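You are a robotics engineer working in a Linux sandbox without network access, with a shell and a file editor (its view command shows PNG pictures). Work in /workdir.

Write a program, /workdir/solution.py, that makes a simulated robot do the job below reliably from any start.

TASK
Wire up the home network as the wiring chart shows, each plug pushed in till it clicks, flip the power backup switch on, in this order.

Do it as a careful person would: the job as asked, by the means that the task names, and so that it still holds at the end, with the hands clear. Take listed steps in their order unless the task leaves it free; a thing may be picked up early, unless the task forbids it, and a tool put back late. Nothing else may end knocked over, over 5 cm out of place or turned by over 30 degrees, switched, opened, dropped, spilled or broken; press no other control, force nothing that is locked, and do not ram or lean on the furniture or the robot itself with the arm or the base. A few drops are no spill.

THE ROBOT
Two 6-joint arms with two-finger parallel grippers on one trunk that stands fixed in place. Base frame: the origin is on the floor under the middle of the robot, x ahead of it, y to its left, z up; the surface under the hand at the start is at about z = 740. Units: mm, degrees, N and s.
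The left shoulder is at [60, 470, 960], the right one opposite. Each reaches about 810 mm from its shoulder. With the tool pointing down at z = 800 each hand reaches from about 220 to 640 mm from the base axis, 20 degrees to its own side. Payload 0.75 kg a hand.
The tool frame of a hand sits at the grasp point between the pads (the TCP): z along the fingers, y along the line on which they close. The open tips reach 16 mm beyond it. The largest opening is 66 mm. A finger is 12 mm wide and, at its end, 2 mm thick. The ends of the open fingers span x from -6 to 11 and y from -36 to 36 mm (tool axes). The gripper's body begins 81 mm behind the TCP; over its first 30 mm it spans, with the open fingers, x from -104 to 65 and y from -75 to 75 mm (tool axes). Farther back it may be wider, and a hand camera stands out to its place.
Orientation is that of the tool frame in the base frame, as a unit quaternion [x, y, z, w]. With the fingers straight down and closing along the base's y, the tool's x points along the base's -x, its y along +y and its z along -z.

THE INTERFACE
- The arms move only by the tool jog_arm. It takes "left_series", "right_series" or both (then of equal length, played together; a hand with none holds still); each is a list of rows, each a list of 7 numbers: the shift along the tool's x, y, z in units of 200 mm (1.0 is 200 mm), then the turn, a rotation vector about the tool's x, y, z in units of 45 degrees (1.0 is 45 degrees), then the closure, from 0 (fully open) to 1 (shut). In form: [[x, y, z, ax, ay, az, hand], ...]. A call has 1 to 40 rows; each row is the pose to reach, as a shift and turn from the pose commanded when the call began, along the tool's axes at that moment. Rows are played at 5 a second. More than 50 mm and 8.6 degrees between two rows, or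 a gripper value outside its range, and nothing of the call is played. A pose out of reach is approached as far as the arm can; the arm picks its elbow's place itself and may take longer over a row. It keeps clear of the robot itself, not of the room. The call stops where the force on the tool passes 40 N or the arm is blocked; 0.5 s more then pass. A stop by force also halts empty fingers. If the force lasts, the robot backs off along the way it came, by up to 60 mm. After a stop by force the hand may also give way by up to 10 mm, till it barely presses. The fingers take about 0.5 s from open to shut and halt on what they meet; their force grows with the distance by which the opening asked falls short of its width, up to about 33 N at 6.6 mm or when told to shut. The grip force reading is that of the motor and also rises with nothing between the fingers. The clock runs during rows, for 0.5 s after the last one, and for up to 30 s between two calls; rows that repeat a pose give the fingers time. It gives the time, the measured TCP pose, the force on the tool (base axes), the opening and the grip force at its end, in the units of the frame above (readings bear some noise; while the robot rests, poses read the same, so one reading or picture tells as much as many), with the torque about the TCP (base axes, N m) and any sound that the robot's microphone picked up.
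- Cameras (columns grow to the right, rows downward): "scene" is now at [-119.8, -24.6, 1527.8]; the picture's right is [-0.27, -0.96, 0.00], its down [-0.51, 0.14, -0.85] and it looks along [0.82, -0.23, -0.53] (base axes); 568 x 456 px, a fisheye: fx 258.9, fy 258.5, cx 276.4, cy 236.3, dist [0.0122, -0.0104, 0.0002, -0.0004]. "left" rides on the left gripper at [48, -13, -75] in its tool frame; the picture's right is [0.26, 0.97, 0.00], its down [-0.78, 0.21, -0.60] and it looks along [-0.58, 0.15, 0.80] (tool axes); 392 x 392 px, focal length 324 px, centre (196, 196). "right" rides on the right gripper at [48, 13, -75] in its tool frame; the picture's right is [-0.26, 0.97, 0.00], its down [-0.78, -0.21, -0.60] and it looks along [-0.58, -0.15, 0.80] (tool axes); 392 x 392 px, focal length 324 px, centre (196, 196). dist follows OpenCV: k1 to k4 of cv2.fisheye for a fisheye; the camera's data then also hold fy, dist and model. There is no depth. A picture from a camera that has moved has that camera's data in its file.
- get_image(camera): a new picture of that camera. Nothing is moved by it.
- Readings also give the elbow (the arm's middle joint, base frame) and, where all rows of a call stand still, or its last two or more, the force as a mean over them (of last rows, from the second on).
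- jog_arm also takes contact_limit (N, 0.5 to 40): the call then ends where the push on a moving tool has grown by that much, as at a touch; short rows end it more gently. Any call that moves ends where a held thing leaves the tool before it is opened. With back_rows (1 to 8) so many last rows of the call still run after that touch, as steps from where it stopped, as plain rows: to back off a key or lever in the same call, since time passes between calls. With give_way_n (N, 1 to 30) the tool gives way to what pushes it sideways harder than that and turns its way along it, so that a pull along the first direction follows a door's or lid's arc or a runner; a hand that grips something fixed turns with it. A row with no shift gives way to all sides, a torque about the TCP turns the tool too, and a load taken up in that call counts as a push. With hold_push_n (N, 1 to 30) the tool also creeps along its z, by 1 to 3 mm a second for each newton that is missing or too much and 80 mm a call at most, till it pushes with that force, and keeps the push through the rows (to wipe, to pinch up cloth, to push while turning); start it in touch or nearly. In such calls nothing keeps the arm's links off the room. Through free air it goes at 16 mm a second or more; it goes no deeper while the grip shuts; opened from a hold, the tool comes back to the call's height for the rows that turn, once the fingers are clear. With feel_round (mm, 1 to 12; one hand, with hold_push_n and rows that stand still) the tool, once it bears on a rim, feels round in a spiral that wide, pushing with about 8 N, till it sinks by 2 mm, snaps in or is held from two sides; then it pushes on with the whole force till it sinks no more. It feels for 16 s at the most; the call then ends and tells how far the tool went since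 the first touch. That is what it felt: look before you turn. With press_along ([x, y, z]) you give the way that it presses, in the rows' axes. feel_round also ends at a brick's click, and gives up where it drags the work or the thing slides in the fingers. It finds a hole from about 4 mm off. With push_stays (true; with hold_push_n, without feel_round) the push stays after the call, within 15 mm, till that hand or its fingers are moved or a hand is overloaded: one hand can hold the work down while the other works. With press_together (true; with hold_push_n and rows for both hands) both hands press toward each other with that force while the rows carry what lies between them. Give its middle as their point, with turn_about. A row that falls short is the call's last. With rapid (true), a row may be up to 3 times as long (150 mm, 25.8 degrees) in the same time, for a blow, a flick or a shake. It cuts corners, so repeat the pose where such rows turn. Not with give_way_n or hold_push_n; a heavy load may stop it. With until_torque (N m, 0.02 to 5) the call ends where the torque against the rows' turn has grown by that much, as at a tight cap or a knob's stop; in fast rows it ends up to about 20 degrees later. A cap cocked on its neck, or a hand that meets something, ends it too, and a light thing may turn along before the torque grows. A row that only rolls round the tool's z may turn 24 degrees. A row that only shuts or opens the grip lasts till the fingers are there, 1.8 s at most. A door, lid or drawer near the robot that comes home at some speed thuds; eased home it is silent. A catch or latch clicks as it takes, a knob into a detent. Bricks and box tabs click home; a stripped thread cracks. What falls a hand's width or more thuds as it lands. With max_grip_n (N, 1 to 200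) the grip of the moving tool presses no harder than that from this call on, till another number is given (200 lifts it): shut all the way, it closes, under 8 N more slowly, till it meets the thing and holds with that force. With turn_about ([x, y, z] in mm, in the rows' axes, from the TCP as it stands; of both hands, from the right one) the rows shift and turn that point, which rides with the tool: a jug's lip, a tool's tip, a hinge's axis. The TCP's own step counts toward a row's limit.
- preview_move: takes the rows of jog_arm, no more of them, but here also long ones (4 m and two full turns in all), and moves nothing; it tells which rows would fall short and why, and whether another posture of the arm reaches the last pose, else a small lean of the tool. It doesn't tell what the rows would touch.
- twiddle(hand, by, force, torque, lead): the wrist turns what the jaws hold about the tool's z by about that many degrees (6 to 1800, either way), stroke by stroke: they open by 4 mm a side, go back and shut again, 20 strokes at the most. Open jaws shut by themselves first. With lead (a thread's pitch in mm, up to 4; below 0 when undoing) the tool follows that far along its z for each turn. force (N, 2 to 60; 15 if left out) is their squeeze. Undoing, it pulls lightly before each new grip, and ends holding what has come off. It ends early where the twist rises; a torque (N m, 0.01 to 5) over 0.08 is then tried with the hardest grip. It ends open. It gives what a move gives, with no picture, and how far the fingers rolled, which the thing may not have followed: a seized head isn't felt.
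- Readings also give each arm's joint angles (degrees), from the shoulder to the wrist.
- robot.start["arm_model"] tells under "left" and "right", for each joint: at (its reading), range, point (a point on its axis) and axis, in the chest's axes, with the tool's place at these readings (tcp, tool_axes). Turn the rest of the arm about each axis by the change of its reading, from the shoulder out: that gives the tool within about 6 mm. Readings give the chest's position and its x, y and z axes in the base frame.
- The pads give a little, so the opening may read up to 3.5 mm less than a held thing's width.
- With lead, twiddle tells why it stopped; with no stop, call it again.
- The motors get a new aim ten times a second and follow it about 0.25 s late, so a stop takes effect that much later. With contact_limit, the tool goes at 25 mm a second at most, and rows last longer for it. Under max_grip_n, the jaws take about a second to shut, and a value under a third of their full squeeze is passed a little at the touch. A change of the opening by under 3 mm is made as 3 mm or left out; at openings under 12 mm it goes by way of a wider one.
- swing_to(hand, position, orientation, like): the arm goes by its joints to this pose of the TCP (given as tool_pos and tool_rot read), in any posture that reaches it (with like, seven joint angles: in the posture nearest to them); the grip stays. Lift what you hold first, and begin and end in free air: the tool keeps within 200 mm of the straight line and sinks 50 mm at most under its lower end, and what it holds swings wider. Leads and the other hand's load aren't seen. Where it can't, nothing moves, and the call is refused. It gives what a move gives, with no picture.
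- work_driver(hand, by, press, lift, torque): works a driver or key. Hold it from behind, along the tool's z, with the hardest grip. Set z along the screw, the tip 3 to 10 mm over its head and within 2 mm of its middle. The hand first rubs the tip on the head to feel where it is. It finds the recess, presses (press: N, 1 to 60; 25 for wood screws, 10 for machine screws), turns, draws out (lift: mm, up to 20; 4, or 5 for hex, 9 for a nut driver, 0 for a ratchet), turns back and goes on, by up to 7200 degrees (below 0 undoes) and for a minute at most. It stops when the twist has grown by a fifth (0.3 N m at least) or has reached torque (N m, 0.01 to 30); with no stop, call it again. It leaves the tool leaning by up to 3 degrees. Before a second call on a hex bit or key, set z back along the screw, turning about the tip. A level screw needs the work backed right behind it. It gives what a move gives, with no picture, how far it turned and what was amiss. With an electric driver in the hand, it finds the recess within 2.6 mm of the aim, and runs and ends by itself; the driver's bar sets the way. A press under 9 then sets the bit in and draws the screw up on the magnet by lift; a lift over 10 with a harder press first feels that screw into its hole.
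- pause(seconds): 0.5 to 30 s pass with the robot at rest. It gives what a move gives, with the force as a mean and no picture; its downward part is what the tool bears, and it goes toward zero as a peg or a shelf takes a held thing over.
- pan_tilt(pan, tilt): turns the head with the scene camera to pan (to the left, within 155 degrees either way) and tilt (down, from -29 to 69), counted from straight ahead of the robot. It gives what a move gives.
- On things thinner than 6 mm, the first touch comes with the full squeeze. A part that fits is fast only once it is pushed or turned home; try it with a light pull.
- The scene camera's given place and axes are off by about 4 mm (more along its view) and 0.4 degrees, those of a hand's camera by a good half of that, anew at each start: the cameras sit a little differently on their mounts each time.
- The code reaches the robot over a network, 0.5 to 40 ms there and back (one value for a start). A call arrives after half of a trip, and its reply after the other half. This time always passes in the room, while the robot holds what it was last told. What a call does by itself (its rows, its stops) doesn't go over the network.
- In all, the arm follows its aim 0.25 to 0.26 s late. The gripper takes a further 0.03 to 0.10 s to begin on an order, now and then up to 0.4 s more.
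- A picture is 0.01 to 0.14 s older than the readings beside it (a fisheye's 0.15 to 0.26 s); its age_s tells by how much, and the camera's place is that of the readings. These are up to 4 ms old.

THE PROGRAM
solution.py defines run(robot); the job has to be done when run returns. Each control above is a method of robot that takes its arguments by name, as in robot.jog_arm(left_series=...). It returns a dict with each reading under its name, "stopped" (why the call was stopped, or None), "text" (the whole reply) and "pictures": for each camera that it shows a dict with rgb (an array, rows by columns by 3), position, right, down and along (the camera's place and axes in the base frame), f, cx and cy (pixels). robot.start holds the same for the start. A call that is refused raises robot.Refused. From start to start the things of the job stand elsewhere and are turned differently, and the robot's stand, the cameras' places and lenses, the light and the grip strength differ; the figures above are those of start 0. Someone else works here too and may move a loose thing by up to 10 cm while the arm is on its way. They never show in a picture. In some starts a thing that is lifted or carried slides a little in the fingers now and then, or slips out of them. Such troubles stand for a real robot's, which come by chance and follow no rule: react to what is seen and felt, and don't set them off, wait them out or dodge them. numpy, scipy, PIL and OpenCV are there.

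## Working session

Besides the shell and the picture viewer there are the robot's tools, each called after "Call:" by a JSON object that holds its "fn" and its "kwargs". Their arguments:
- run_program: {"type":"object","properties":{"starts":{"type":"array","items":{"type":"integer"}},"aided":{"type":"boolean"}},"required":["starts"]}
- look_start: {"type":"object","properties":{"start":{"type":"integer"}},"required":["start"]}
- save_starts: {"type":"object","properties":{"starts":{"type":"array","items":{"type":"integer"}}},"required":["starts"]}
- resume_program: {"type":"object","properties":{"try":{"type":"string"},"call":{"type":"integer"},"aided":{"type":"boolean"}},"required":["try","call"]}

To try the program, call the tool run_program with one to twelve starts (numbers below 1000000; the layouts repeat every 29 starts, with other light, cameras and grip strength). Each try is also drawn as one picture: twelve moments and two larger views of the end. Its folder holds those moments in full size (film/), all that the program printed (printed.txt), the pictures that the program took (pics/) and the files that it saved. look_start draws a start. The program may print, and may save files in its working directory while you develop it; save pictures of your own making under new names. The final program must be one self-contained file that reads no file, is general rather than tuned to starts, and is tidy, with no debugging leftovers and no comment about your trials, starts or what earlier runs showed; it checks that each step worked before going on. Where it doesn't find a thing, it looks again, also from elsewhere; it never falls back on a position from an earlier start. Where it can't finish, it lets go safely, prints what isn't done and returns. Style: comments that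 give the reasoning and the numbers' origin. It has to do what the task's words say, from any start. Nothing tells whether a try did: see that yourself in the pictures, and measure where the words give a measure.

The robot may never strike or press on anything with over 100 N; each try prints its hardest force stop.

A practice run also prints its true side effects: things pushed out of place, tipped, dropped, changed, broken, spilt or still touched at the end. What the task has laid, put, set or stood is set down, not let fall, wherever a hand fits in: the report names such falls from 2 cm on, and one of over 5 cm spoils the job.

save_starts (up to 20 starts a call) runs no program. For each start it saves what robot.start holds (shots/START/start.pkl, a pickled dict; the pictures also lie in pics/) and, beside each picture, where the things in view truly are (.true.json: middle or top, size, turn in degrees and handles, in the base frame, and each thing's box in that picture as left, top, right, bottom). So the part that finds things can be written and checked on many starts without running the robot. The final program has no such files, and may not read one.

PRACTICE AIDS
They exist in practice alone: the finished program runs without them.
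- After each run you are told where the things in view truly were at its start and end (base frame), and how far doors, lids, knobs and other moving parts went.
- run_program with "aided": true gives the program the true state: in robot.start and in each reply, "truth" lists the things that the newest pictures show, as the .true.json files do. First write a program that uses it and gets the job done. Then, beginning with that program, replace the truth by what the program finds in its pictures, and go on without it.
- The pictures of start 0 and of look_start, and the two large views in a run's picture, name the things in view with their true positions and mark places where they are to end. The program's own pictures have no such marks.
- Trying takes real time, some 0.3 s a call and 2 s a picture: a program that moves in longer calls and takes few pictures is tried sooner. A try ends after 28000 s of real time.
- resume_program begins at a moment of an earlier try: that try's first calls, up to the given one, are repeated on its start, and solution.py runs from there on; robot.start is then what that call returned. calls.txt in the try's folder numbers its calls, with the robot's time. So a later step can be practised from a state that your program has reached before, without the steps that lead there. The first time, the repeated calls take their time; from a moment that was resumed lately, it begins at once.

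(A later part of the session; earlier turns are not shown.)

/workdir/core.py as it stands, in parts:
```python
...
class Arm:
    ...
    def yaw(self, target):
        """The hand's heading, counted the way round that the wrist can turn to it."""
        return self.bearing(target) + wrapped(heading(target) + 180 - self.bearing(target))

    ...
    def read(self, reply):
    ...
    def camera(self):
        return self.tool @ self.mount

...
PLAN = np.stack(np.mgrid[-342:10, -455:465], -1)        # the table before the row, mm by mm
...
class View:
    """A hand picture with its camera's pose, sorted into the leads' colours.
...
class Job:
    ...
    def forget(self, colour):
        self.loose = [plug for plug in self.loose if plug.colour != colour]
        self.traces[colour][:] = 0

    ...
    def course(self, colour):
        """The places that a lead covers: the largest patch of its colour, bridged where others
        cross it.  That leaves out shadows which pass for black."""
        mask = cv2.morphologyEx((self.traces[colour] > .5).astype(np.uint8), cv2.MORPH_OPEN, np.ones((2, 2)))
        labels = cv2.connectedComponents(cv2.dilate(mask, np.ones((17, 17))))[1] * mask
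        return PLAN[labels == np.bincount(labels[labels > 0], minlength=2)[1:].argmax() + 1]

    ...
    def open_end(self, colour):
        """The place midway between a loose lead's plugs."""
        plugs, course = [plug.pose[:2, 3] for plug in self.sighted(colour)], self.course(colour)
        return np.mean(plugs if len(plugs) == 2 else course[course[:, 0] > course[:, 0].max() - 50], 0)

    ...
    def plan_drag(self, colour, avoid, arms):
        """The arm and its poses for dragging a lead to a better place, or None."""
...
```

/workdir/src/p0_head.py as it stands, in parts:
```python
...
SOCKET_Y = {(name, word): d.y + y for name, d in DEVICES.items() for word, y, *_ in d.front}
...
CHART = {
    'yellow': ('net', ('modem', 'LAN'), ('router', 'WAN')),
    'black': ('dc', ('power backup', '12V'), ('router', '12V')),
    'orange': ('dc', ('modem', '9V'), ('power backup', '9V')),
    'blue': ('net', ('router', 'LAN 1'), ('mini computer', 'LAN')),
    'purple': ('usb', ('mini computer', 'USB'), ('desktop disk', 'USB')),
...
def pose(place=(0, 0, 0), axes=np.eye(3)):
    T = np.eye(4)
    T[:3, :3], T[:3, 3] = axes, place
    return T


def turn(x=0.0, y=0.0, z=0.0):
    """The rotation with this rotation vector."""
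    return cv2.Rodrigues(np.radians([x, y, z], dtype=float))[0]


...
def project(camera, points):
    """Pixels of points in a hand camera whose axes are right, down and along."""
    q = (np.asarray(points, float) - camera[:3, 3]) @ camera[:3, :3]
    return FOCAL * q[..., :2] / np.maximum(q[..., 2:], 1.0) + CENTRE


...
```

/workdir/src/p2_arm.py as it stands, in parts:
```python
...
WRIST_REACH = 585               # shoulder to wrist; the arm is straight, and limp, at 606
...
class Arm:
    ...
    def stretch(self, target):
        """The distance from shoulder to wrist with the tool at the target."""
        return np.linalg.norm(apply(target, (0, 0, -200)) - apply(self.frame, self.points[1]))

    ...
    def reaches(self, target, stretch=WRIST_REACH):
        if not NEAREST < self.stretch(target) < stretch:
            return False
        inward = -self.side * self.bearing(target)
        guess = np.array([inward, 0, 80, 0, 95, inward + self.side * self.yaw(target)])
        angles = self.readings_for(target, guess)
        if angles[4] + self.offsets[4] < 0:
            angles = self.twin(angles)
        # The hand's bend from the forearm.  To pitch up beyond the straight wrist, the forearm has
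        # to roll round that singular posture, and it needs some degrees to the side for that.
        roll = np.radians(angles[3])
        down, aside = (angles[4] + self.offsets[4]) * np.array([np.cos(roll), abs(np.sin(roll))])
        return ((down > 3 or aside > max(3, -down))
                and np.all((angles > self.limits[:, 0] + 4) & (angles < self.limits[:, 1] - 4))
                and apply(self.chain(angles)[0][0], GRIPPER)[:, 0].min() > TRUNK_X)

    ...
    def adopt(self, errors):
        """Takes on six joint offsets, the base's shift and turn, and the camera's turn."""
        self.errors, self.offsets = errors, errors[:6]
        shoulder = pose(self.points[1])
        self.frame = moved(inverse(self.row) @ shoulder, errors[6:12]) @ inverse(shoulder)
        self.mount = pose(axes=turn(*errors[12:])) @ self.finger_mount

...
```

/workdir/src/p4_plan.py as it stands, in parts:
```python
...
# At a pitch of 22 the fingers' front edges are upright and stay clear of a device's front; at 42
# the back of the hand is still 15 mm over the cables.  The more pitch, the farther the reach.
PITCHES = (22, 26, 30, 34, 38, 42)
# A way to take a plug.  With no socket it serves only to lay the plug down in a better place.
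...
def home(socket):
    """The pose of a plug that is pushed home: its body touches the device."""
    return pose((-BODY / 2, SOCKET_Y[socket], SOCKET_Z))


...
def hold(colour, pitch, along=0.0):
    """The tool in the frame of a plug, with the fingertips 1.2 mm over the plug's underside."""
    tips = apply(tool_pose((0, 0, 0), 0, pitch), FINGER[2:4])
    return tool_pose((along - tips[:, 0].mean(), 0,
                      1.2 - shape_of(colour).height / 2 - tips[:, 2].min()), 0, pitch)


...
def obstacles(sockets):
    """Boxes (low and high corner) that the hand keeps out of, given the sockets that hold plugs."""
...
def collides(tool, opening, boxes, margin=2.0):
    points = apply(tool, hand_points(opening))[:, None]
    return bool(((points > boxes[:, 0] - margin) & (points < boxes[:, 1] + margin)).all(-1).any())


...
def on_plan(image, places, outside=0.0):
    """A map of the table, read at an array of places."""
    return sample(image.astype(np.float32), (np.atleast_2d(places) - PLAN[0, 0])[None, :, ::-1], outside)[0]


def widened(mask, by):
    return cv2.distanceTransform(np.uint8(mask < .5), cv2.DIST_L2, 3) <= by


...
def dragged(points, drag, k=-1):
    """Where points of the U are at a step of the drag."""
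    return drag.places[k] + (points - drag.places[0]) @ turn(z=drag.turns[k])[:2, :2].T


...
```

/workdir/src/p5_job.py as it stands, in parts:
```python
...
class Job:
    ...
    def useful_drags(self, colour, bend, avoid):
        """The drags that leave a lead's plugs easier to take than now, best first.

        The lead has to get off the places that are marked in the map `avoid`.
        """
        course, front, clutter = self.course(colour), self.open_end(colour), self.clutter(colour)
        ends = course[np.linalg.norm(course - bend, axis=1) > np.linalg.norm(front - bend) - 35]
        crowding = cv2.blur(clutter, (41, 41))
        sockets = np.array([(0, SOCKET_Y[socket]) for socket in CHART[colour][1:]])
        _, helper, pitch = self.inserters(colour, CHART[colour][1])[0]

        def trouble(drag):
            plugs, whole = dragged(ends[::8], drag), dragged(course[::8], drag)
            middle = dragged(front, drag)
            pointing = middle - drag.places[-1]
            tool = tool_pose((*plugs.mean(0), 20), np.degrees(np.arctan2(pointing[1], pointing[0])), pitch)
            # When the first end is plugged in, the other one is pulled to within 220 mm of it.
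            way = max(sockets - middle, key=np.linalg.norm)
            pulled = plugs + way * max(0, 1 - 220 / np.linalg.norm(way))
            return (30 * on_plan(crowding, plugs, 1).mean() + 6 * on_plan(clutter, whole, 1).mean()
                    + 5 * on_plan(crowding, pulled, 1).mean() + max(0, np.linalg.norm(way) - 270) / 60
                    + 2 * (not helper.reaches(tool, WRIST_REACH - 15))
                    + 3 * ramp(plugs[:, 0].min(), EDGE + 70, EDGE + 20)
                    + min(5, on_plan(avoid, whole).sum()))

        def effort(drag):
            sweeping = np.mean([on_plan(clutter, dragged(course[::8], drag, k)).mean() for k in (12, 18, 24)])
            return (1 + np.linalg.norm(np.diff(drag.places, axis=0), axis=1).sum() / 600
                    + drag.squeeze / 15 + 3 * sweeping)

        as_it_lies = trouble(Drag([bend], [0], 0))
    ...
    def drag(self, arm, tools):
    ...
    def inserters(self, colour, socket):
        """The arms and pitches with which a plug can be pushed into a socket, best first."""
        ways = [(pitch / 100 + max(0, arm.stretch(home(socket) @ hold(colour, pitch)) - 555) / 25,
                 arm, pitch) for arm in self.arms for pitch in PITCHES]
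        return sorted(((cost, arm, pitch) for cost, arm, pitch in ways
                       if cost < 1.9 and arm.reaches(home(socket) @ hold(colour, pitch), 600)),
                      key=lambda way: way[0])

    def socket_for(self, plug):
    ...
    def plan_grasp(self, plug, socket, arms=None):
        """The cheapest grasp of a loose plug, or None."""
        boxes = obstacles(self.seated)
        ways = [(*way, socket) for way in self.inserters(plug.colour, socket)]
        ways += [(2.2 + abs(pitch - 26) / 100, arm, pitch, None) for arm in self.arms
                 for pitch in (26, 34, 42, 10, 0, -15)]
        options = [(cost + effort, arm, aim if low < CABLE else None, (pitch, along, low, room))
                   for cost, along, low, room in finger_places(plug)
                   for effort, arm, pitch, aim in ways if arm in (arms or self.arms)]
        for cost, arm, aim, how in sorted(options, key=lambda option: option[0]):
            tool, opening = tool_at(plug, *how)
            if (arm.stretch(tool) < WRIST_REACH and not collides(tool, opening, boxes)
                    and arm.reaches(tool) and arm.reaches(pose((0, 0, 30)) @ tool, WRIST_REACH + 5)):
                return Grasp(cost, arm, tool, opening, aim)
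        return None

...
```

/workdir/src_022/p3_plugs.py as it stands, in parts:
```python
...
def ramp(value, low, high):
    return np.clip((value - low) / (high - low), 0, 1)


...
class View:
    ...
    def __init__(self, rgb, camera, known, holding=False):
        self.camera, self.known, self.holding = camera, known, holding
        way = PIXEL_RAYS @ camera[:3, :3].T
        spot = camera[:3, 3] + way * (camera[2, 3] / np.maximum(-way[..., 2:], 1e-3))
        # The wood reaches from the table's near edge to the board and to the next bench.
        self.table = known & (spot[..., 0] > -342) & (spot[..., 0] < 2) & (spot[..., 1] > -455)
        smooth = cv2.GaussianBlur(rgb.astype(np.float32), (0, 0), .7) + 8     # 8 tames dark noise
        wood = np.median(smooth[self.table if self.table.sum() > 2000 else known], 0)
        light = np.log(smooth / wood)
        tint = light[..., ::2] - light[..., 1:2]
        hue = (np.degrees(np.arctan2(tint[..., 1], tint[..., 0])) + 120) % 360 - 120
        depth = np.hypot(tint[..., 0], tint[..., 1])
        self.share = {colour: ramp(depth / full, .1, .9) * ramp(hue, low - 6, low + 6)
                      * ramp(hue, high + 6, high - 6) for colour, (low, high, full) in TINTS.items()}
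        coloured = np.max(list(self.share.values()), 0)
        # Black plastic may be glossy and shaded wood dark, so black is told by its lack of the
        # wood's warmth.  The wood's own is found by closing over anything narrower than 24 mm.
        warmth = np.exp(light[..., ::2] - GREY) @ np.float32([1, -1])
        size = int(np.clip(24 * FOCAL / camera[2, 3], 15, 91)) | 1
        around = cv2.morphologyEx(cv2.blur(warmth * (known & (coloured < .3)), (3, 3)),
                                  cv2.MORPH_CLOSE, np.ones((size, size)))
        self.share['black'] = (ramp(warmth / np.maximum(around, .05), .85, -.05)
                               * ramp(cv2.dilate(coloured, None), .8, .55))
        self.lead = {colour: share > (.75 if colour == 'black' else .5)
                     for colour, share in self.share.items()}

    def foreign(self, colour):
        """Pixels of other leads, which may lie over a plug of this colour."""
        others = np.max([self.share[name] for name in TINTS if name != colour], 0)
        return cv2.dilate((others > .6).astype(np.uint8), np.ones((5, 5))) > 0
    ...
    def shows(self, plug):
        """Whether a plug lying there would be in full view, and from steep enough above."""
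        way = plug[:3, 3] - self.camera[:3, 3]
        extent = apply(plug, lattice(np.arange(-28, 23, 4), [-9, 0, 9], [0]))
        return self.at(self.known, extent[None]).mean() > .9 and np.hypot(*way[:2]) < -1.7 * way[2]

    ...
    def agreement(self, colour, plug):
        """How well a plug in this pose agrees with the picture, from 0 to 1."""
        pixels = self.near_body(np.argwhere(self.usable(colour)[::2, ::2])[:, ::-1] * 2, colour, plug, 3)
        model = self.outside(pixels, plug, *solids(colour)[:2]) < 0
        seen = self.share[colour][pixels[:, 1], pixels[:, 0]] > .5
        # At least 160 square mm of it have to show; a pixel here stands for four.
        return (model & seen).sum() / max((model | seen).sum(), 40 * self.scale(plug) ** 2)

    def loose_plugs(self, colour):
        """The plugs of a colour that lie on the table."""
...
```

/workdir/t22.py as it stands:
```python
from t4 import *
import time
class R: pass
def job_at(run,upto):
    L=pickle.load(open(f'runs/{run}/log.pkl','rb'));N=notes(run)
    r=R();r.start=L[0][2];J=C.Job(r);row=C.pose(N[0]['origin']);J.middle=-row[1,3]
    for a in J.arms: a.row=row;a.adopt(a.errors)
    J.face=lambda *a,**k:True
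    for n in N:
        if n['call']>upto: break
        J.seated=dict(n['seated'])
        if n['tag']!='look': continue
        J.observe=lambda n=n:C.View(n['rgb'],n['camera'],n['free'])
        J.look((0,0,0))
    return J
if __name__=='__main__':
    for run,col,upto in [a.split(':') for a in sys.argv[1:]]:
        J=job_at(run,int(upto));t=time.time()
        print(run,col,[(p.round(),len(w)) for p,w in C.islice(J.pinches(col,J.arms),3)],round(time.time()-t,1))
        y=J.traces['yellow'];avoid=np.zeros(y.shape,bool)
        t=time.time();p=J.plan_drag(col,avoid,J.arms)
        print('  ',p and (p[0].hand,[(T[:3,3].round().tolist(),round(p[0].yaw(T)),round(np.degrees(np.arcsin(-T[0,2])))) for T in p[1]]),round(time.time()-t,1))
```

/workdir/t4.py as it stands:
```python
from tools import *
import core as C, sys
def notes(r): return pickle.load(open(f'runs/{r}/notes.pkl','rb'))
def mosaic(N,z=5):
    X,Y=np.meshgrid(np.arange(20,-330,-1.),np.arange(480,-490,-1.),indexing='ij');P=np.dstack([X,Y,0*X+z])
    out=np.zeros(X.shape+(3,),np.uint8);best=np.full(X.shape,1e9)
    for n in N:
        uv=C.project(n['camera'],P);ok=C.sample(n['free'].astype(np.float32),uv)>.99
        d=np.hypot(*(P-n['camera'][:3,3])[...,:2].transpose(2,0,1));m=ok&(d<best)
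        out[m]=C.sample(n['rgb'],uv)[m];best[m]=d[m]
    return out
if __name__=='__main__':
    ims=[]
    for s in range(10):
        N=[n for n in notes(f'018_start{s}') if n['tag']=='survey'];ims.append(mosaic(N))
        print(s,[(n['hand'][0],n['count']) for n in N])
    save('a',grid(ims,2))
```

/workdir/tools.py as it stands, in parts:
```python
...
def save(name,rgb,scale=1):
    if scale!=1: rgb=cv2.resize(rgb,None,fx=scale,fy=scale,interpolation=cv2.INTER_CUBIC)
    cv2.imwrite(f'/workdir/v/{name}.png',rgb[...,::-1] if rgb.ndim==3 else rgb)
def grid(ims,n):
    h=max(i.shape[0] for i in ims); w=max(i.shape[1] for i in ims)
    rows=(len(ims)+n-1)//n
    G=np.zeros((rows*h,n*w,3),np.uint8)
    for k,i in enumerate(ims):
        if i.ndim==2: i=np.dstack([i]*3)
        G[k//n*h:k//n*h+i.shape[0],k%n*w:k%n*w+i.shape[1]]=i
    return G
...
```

View /workdir/v/a.png

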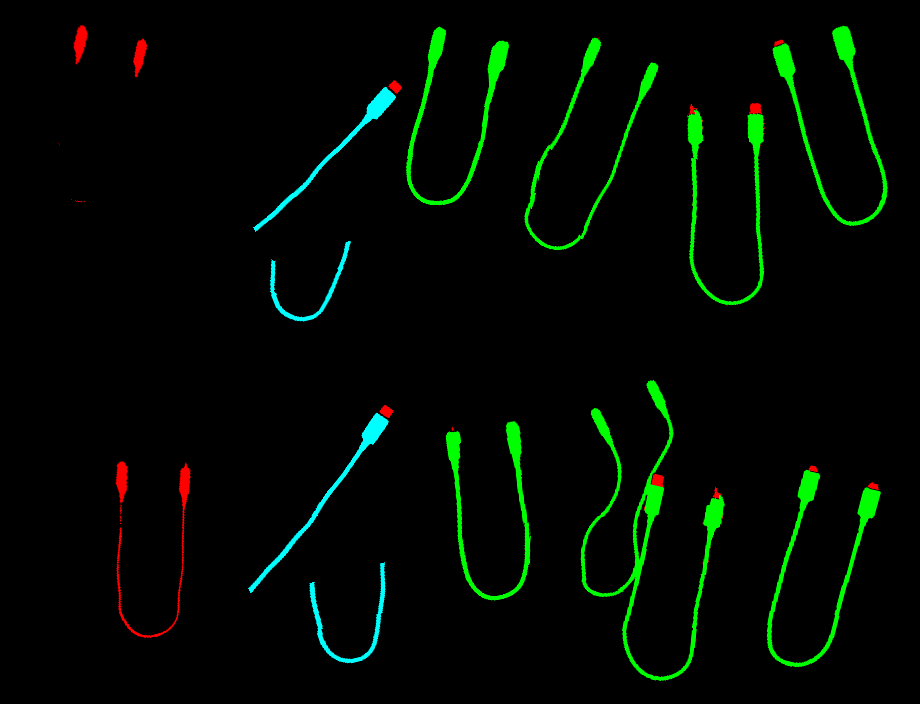

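```bash
cd /workdir; cat > t25.py <<'E'
from t4 import *
ims=[]
for run in sys.argv[1:]:
    N=[n for n in notes(run) if n['tag']=='look'][:12]
    best=None
    for n in N:
        v=C.View(n['rgb'],n['camera'],n['free'])
        T=[t for t in n['truth'] if t['name']=='black power lead']
        if not T: continue
        c=np.array(T[0]['centre'])-n['origin'];p=C.project(n['camera'],c)
        d=np.linalg.norm(p-(196,130))
        if best is None or d<best[0]: best=(d,n,v)
    _,n,v=best;s=v.share['black']*v.table
    col=np.dstack([s>.75,s>.55,s>.35])*255
    im=np.hstack([n['rgb'],col.astype(np.uint8)]);cv2.putText(im,run,(3,14),0,.5,(255,255,0),1);ims.append(cv2.resize(im[:300],None,fx=.66,fy=.66,interpolation=cv2.INTER_AREA))
save('a',grid(ims,3))
E
ls runs | grep -E "^0(18|19|20|21)" | tr '\n' ' '; python t25.py 025_start{0,1,2,3,5,6,7,8} 022_start4 021_start11
```

```text
018_start0 018_start1 018_start2 018_start3 018_start4 018_start5 018_start6 018_start7 018_start8 018_start9 019_start0 019_start1 020_start0 020_start1 020_start2 020_start3 020_start4 020_start5 020_start6 020_start7 021_start11 021_start2 Traceback (most recent call last):
  File "/workdir/t25.py", line 13, in <module>
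    _,n,v=best;s=v.share['black']*v.table
    ^^^^^
TypeError: cannot unpack non-iterable NoneType object
```

View /workdir/v/a.png

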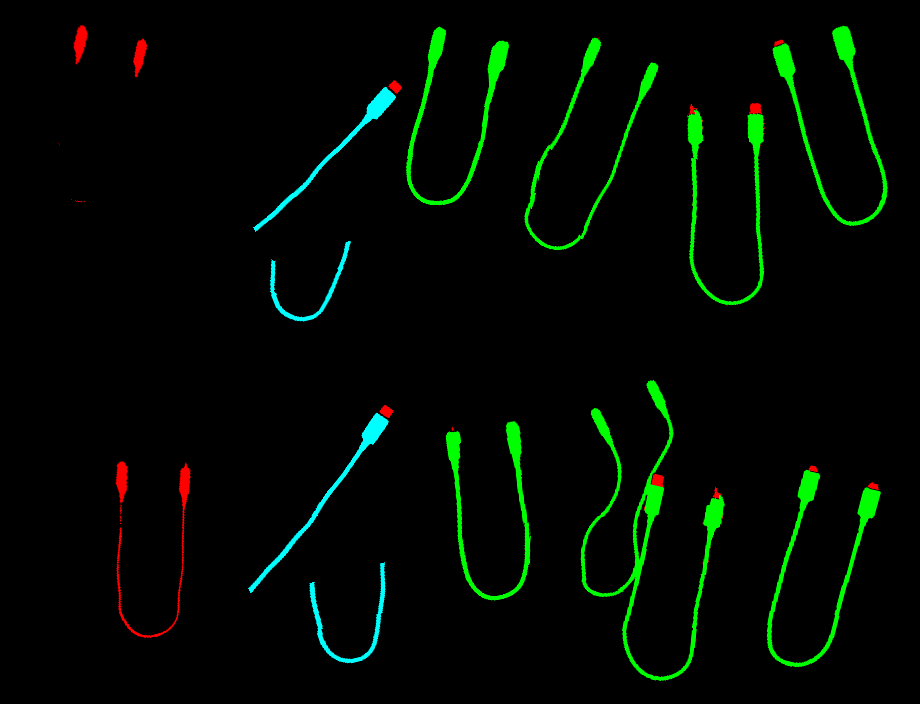

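```bash
cd /workdir; python t25.py 025_start{0,1,2,3,5,6,7,8} 022_start4
```

```text
(no output)
```

View /workdir/v/a.png

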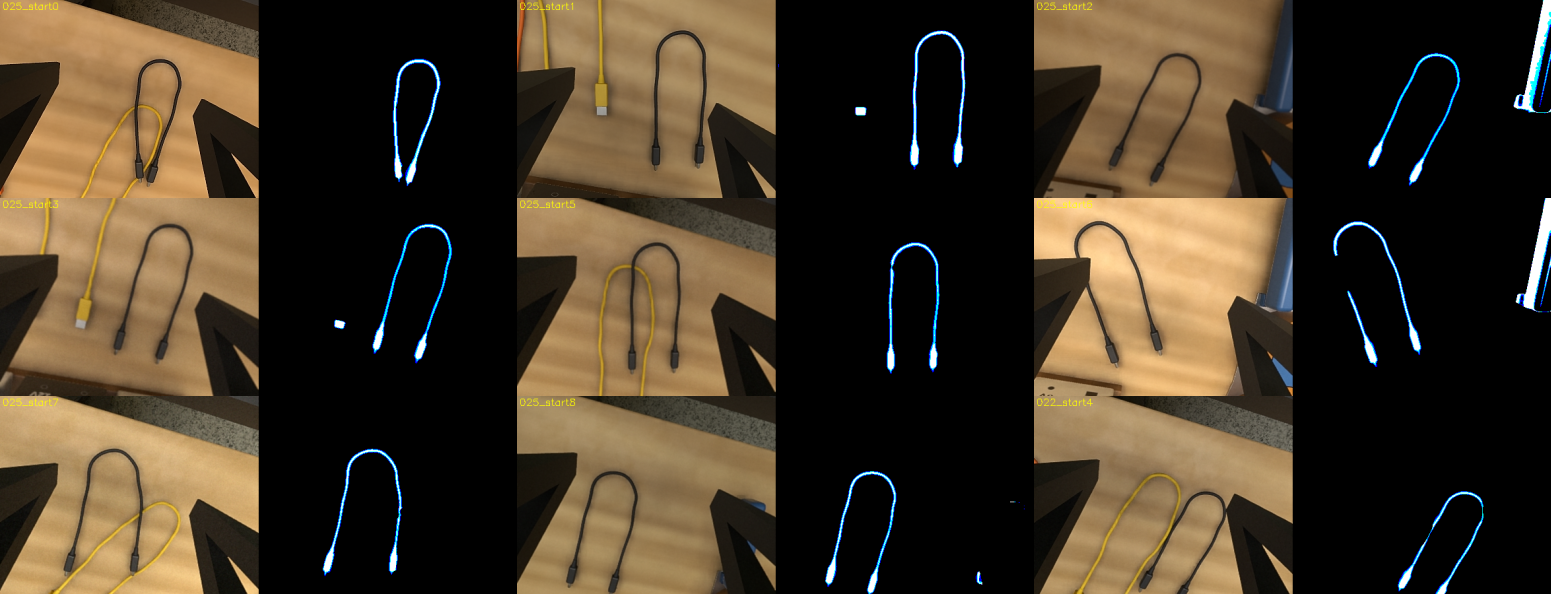

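```bash
cd /workdir; cat > t26.py <<'E'
from t4 import *
import multiprocessing as mp
def one(run):
    fp=[];miss=[];n_=0
    for n in notes(run):
        if n['tag']!='look' or not n['truth']: continue
        v=C.View(n['rgb'],n['camera'],n['free'])
        if 'black' in n['seated'].values() and list(n['seated'].values()).count('black')==2 and n['call']%3: continue
        F=v.loose_plugs('black');T=[np.array(t['centre'])-n['origin'] for t in n['truth'] if t['name']=='black power plug']
        for f in F:
            if not any(np.linalg.norm((f.pose[:3,3]-t)[:2])<12 for t in T): fp.append((n['call'],*f.pose[:2,3].round().astype(int).tolist(),round(v.agreement('black',f.pose),2)))
            else: n_+=1
        for t in T:
            if t[2]<12 and all(v.shows(C.pose(t,C.turn(z=a))) for a in (0,90,180,270)) and not any(np.linalg.norm((f.pose[:3,3]-t)[:2])<12 for f in F): miss.append((n['call'],*t[:2].round().astype(int).tolist()))
    return run,n_,fp,miss
if __name__=='__main__':
    with mp.Pool(2) as p:
        for r in p.map(one,sys.argv[1:]): print(r[0],r[1],'FP',r[2][:7],'miss',r[3][:6])
E
R="025_start0 025_start1 025_start2 025_start3 025_start5 025_start6 025_start7 025_start8 022_start4"; time python t26.py $R
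python - <<'E'
def sub(f,a,b,n=1):
    s=open(f).read(); assert s.count(a)>=1,(f,a); open(f,'w').write(s.replace(a,b,n))
P='/workdir/src/p3_plugs.py'
sub(P,"""                               * ramp(cv2.dilate(coloured, None), .8, .55))
        self.lead = {colour: share > (.75 if colour == 'black' else .5)
                     for colour, share in self.share.items()}
""","""                               * ramp(cv2.dilate(coloured, None), .8, .55)
                               * ramp(light[..., 1], .05, -.2))     # metal is brighter than wood
        # From near, the shade beside a cable is half black; from afar, so is a black cable.
        black = np.interp(camera[2, 3], (180, 280), (.75, .45))
        self.lead = {colour: share > (black if colour == 'black' else .5)
                     for colour, share in self.share.items()}
""")
E
./build.sh j1.py; python t26.py $R
```

```text
025_start0 14 FP [(184, -141, 230, np.float64(0.84))] miss []
025_start1 17 FP [(57, -117, 166, np.float64(0.77))] miss []
025_start2 55 FP [(641, -75, 306, np.float64(0.81)), (641, -146, 325, np.float64(0.71))] miss [(373, 13, 355), (405, 7, 351), (409, 7, 351), (435, 7, 350), (439, 7, 350), (544, -3, 345)]
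025_start3 14 FP [(129, -89, 95, np.float64(0.82))] miss []
025_start5 12 FP [] miss []
025_start6 11 FP [(77, -80, 127, np.float64(0.72)), (345, -91, 45, np.float64(0.71))] miss []
025_start7 17 FP [] miss []
025_start8 13 FP [(70, -140, -254, np.float64(0.8))] miss []
022_start4 14 FP [] miss []
025_start0 14 FP [(184, -141, 230, np.float64(0.84))] miss []
025_start1 17 FP [] miss []
025_start2 55 FP [(641, -75, 306, np.float64(0.81)), (641, -146, 325, np.float64(0.71))] miss [(373, 13, 355), (405, 7, 351), (409, 7, 351), (435, 7, 350), (439, 7, 350), (544, -3, 345)]
025_start3 14 FP [] miss []
025_start5 12 FP [] miss []
025_start6 11 FP [(345, -91, 45, np.float64(0.71))] miss []
025_start7 16 FP [] miss []
025_start8 13 FP [] miss []
022_start4 14 FP [] miss []
real	0m23.443s
user	0m39.471s
sys	0m1.603s
```

```bash
cd /workdir; python - <<'E'
from t22 import *
for run,up in (('025_start2',207),('025_start8',182),('025_start3',186),('025_start0',182),('025_start1',182),('025_start7',182),('025_start5',182)):
    J=job_at(run,up)
    for k in C.CHART['yellow'][1:]: J.seated[k]='yellow'
    J.forget('yellow');p=J.plan_drag('black',np.zeros(C.PLAN.shape[:2],bool),J.arms)
    print(run,len(J.course('black')),J.open_end('black').round(),p and (p[0].hand,[(T[:2,3].round().tolist(),round(p[0].yaw(T))) for T in p[1][::2]]))
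E
```

```text
025_start2 2055 [-39. 352.] ('left', [([-191.0, 381.0], -101), ([-277.0, 312.0], -68), ([-273.0, 136.0], -23)])
025_start8 2181 [-118.  310.] ('left', [([-274.0, 316.0], -103), ([-322.0, 281.0], -88), ([-323.0, 210.0], -65)])
025_start3 1722 [-68. 248.] ('left', [([-225.0, 247.0], -96), ([-276.0, 140.0], -58), ([-273.0, -76.0], -19)])
025_start0 2015 [-157.  266.] ('left', [([-304.0, 234.0], -65), ([-286.0, 145.0], -29), ([-246.0, -33.0], 10)])
025_start1 1997 [-71. 281.] ('left', [([-218.0, 234.0], -67), ([-274.0, 130.0], -39), ([-273.0, -47.0], -8)])
025_start7 1887 [-153.  160.] ('left', [([-305.0, 196.0], -101), ([-300.0, 116.0], -70), ([-301.0, -43.0], -31)])
025_start5 1547 [-163.  243.] None
```

```bash
cd /workdir; python - <<'E'
def sub(f,a,b,n=1):
    s=open(f).read(); assert s.count(a)>=1,(f,a); open(f,'w').write(s.replace(a,b,n))
A='src/p2_arm.py';P='src/p4_plan.py';J='src/p5_job.py'
sub(A,"down > 3 or aside > max(3, -down)","down > 6 or aside > max(6, -down)")
sub(P,"""# the back of the hand is still 15 mm over the cables.  The more pitch, the farther the reach.
PITCHES = (22, 26, 30, 34, 38, 42)""","""# the back of the hand is still 15 mm over the cables.  The more pitch, the farther the reach; near
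# the shoulder it takes less, or the wrist would be straight.
PITCHES = (22, 26, 30, 34, 38, 42, 14)""")
sub(J,"""        ways = [(pitch / 100 + max(0, arm.stretch(home(socket) @ hold(colour, pitch)) - 555) / 25,
                 arm, pitch) for arm in self.arms for pitch in PITCHES]
        return sorted(((cost, arm, pitch) for cost, arm, pitch in ways
                       if cost < 1.9 and arm.reaches(home(socket) @ hold(colour, pitch), 600)),
                      key=lambda way: way[0])
""","""        ways = []
        for arm, pitch in product(self.arms, PITCHES):
            tool = home(socket) @ hold(colour, pitch)
            cost = abs(pitch - PITCHES[0]) / 100 + max(0, arm.stretch(tool) - 555) / 25
            if cost < 1.7 and arm.reaches(tool, 600) and not collides(tool, 20, obstacles([])):
                ways.append((cost, arm, pitch))
        return sorted(ways, key=lambda way: way[0])
""")
sub(J,"ways += [(2.2 + abs(pitch - 26) / 100","ways += [(2 + abs(pitch - 26) / 100")
sub(J,"""                    + 5 * on_plan(crowding, pulled, 1).mean() + max(0, np.linalg.norm(way) - 270) / 60
                    + 2 * (not helper.reaches(tool, WRIST_REACH - 15))
""","""                    + 2.5 * on_plan(crowding, pulled, 1).mean() + max(0, np.linalg.norm(way) - 270) / 60
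                    + ramp(helper.stretch(tool), WRIST_REACH - 60, WRIST_REACH)
""")
sub(J,"""            sweeping = np.mean([on_plan(clutter, dragged(course[::8], drag, k)).mean() for k in (12, 18, 24)])
            return (1 + np.linalg.norm(np.diff(drag.places, axis=0), axis=1).sum() / 600
                    + drag.squeeze / 15 + 3 * sweeping)
""","""            sweeping = np.mean([on_plan(others, dragged(course[::8], drag, k)).mean() for k in range(11, 32, 4)])
            return (1 + np.linalg.norm(np.diff(drag.places, axis=0), axis=1).sum() / 600
                    + drag.squeeze / 15 + 10 * sweeping)
""")
sub(J,"""        crowding = cv2.blur(clutter, (41, 41))
""","""        crowding, others = cv2.blur(clutter, (41, 41)), widened(clutter, 12)
""")
E
./build.sh j1.py; python - <<'E'
from t22 import *
for run,up in (('025_start2',207),('025_start8',182),('025_start3',186),('025_start0',182),('025_start1',182),('025_start7',182),('025_start5',182)):
    J=job_at(run,up)
    for k in C.CHART['yellow'][1:]: J.seated[k]='yellow'
    J.forget('yellow');p=J.plan_drag('black',np.zeros(C.PLAN.shape[:2],bool),J.arms)
    print(run,len(J.course('black')),J.open_end('black').round(),p and (p[0].hand,[(T[:2,3].round().tolist(),round(p[0].yaw(T))) for T in p[1][::2]]))
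for yo in (-100,0,100):
    for a in J.arms: a.row=C.pose((548,85+yo,740));a.adopt(a.errors)
    print(yo,[(int(C.SOCKET_Y[k]),''.join(f'{a.hand[0]}{p}' for _,a,p in J.inserters(c,k))) for c in C.CHART for k in C.CHART[c][1:]])
E
```

```text
025_start2 2055 [-39. 352.] ('left', [([-191.0, 381.0], -101), ([-277.0, 312.0], -68), ([-273.0, 136.0], -23)])
025_start8 2181 [-118.  310.] ('left', [([-274.0, 316.0], -103), ([-323.0, 321.0], -101), ([-323.0, 321.0], -101)])
025_start3 1722 [-68. 248.] ('left', [([-225.0, 247.0], -96), ([-324.0, 281.0], -105), ([-326.0, 342.0], -123)])
025_start0 2015 [-157.  266.] ('left', [([-304.0, 234.0], -65), ([-296.0, 165.0], -37), ([-276.0, 27.0], -2)])
025_start1 1997 [-71. 281.] ('left', [([-218.0, 234.0], -67), ([-322.0, 263.0], -86), ([-325.0, 354.0], -116)])
025_start7 1887 [-153.  160.] ('left', [([-305.0, 196.0], -101), ([-325.0, 242.0], -110), ([-325.0, 322.0], -133)])
025_start5 1547 [-163.  243.] None
-100 [(304, 'l22l26l30l14l34l38l42'), (22, 'l42l38r42l34r38'), (135, 'l22l26l30l14l34l38l42'), (66, 'l34l38l42l30l26l22'), (256, 'l22l26l30l14l34l38l42'), (185, 'l22l26l30l14l34l38l42'), (-22, 'r38r42r34r30r26r22'), (-131, 'r22r26r30r14r34r38r42'), (-175, 'r22r26r30r14r34r38r42'), (-300, 'r22r26r30r14r34r38r42'), (-219, 'r22r26r30r14r34r38r42'), (-392, 'r22r26r30r38')]
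0 [(304, 'l22l26l30l14l34l38'), (22, 'l22l26l30l34l38l42l14'), (135, 'l22l26l30l14l34l38l42'), (66, 'l22l26l30l14l34l38l42'), (256, 'l22l26l30l14l34l38l42'), (185, 'l22l26l30l14l34l38l42'), (-22, 'l30l34l38l26l42l22l14'), (-131, 'r34r38r42r30r26r22'), (-175, 'r22r26r30r34r38r42r14'), (-300, 'r22r26r30r14r34r38r42'), (-219, 'r22r26r30r14r34r38r42'), (-392, 'r22r26r30r34r38r42')]
100 [(304, 'l22l26l30l14'), (22, 'l22l26l30l14l34l38l42'), (135, 'l22l26l30l14l34l38l42'), (66, 'l22l26l30l14l34l38l42'), (256, 'l22l26l30l14'), (185, 'l22l26l30l14l34l38l42'), (-22, 'l22l26l30l14l34l38l42'), (-131, 'l30l34l38l42l26l22l14'), (-175, 'l42l38l34r42l30'), (-300, 'r22r26r30r14r34r38r42'), (-219, 'r38r42r34r30r26r22'), (-392, 'r22r26r30r34r38r42')]
```

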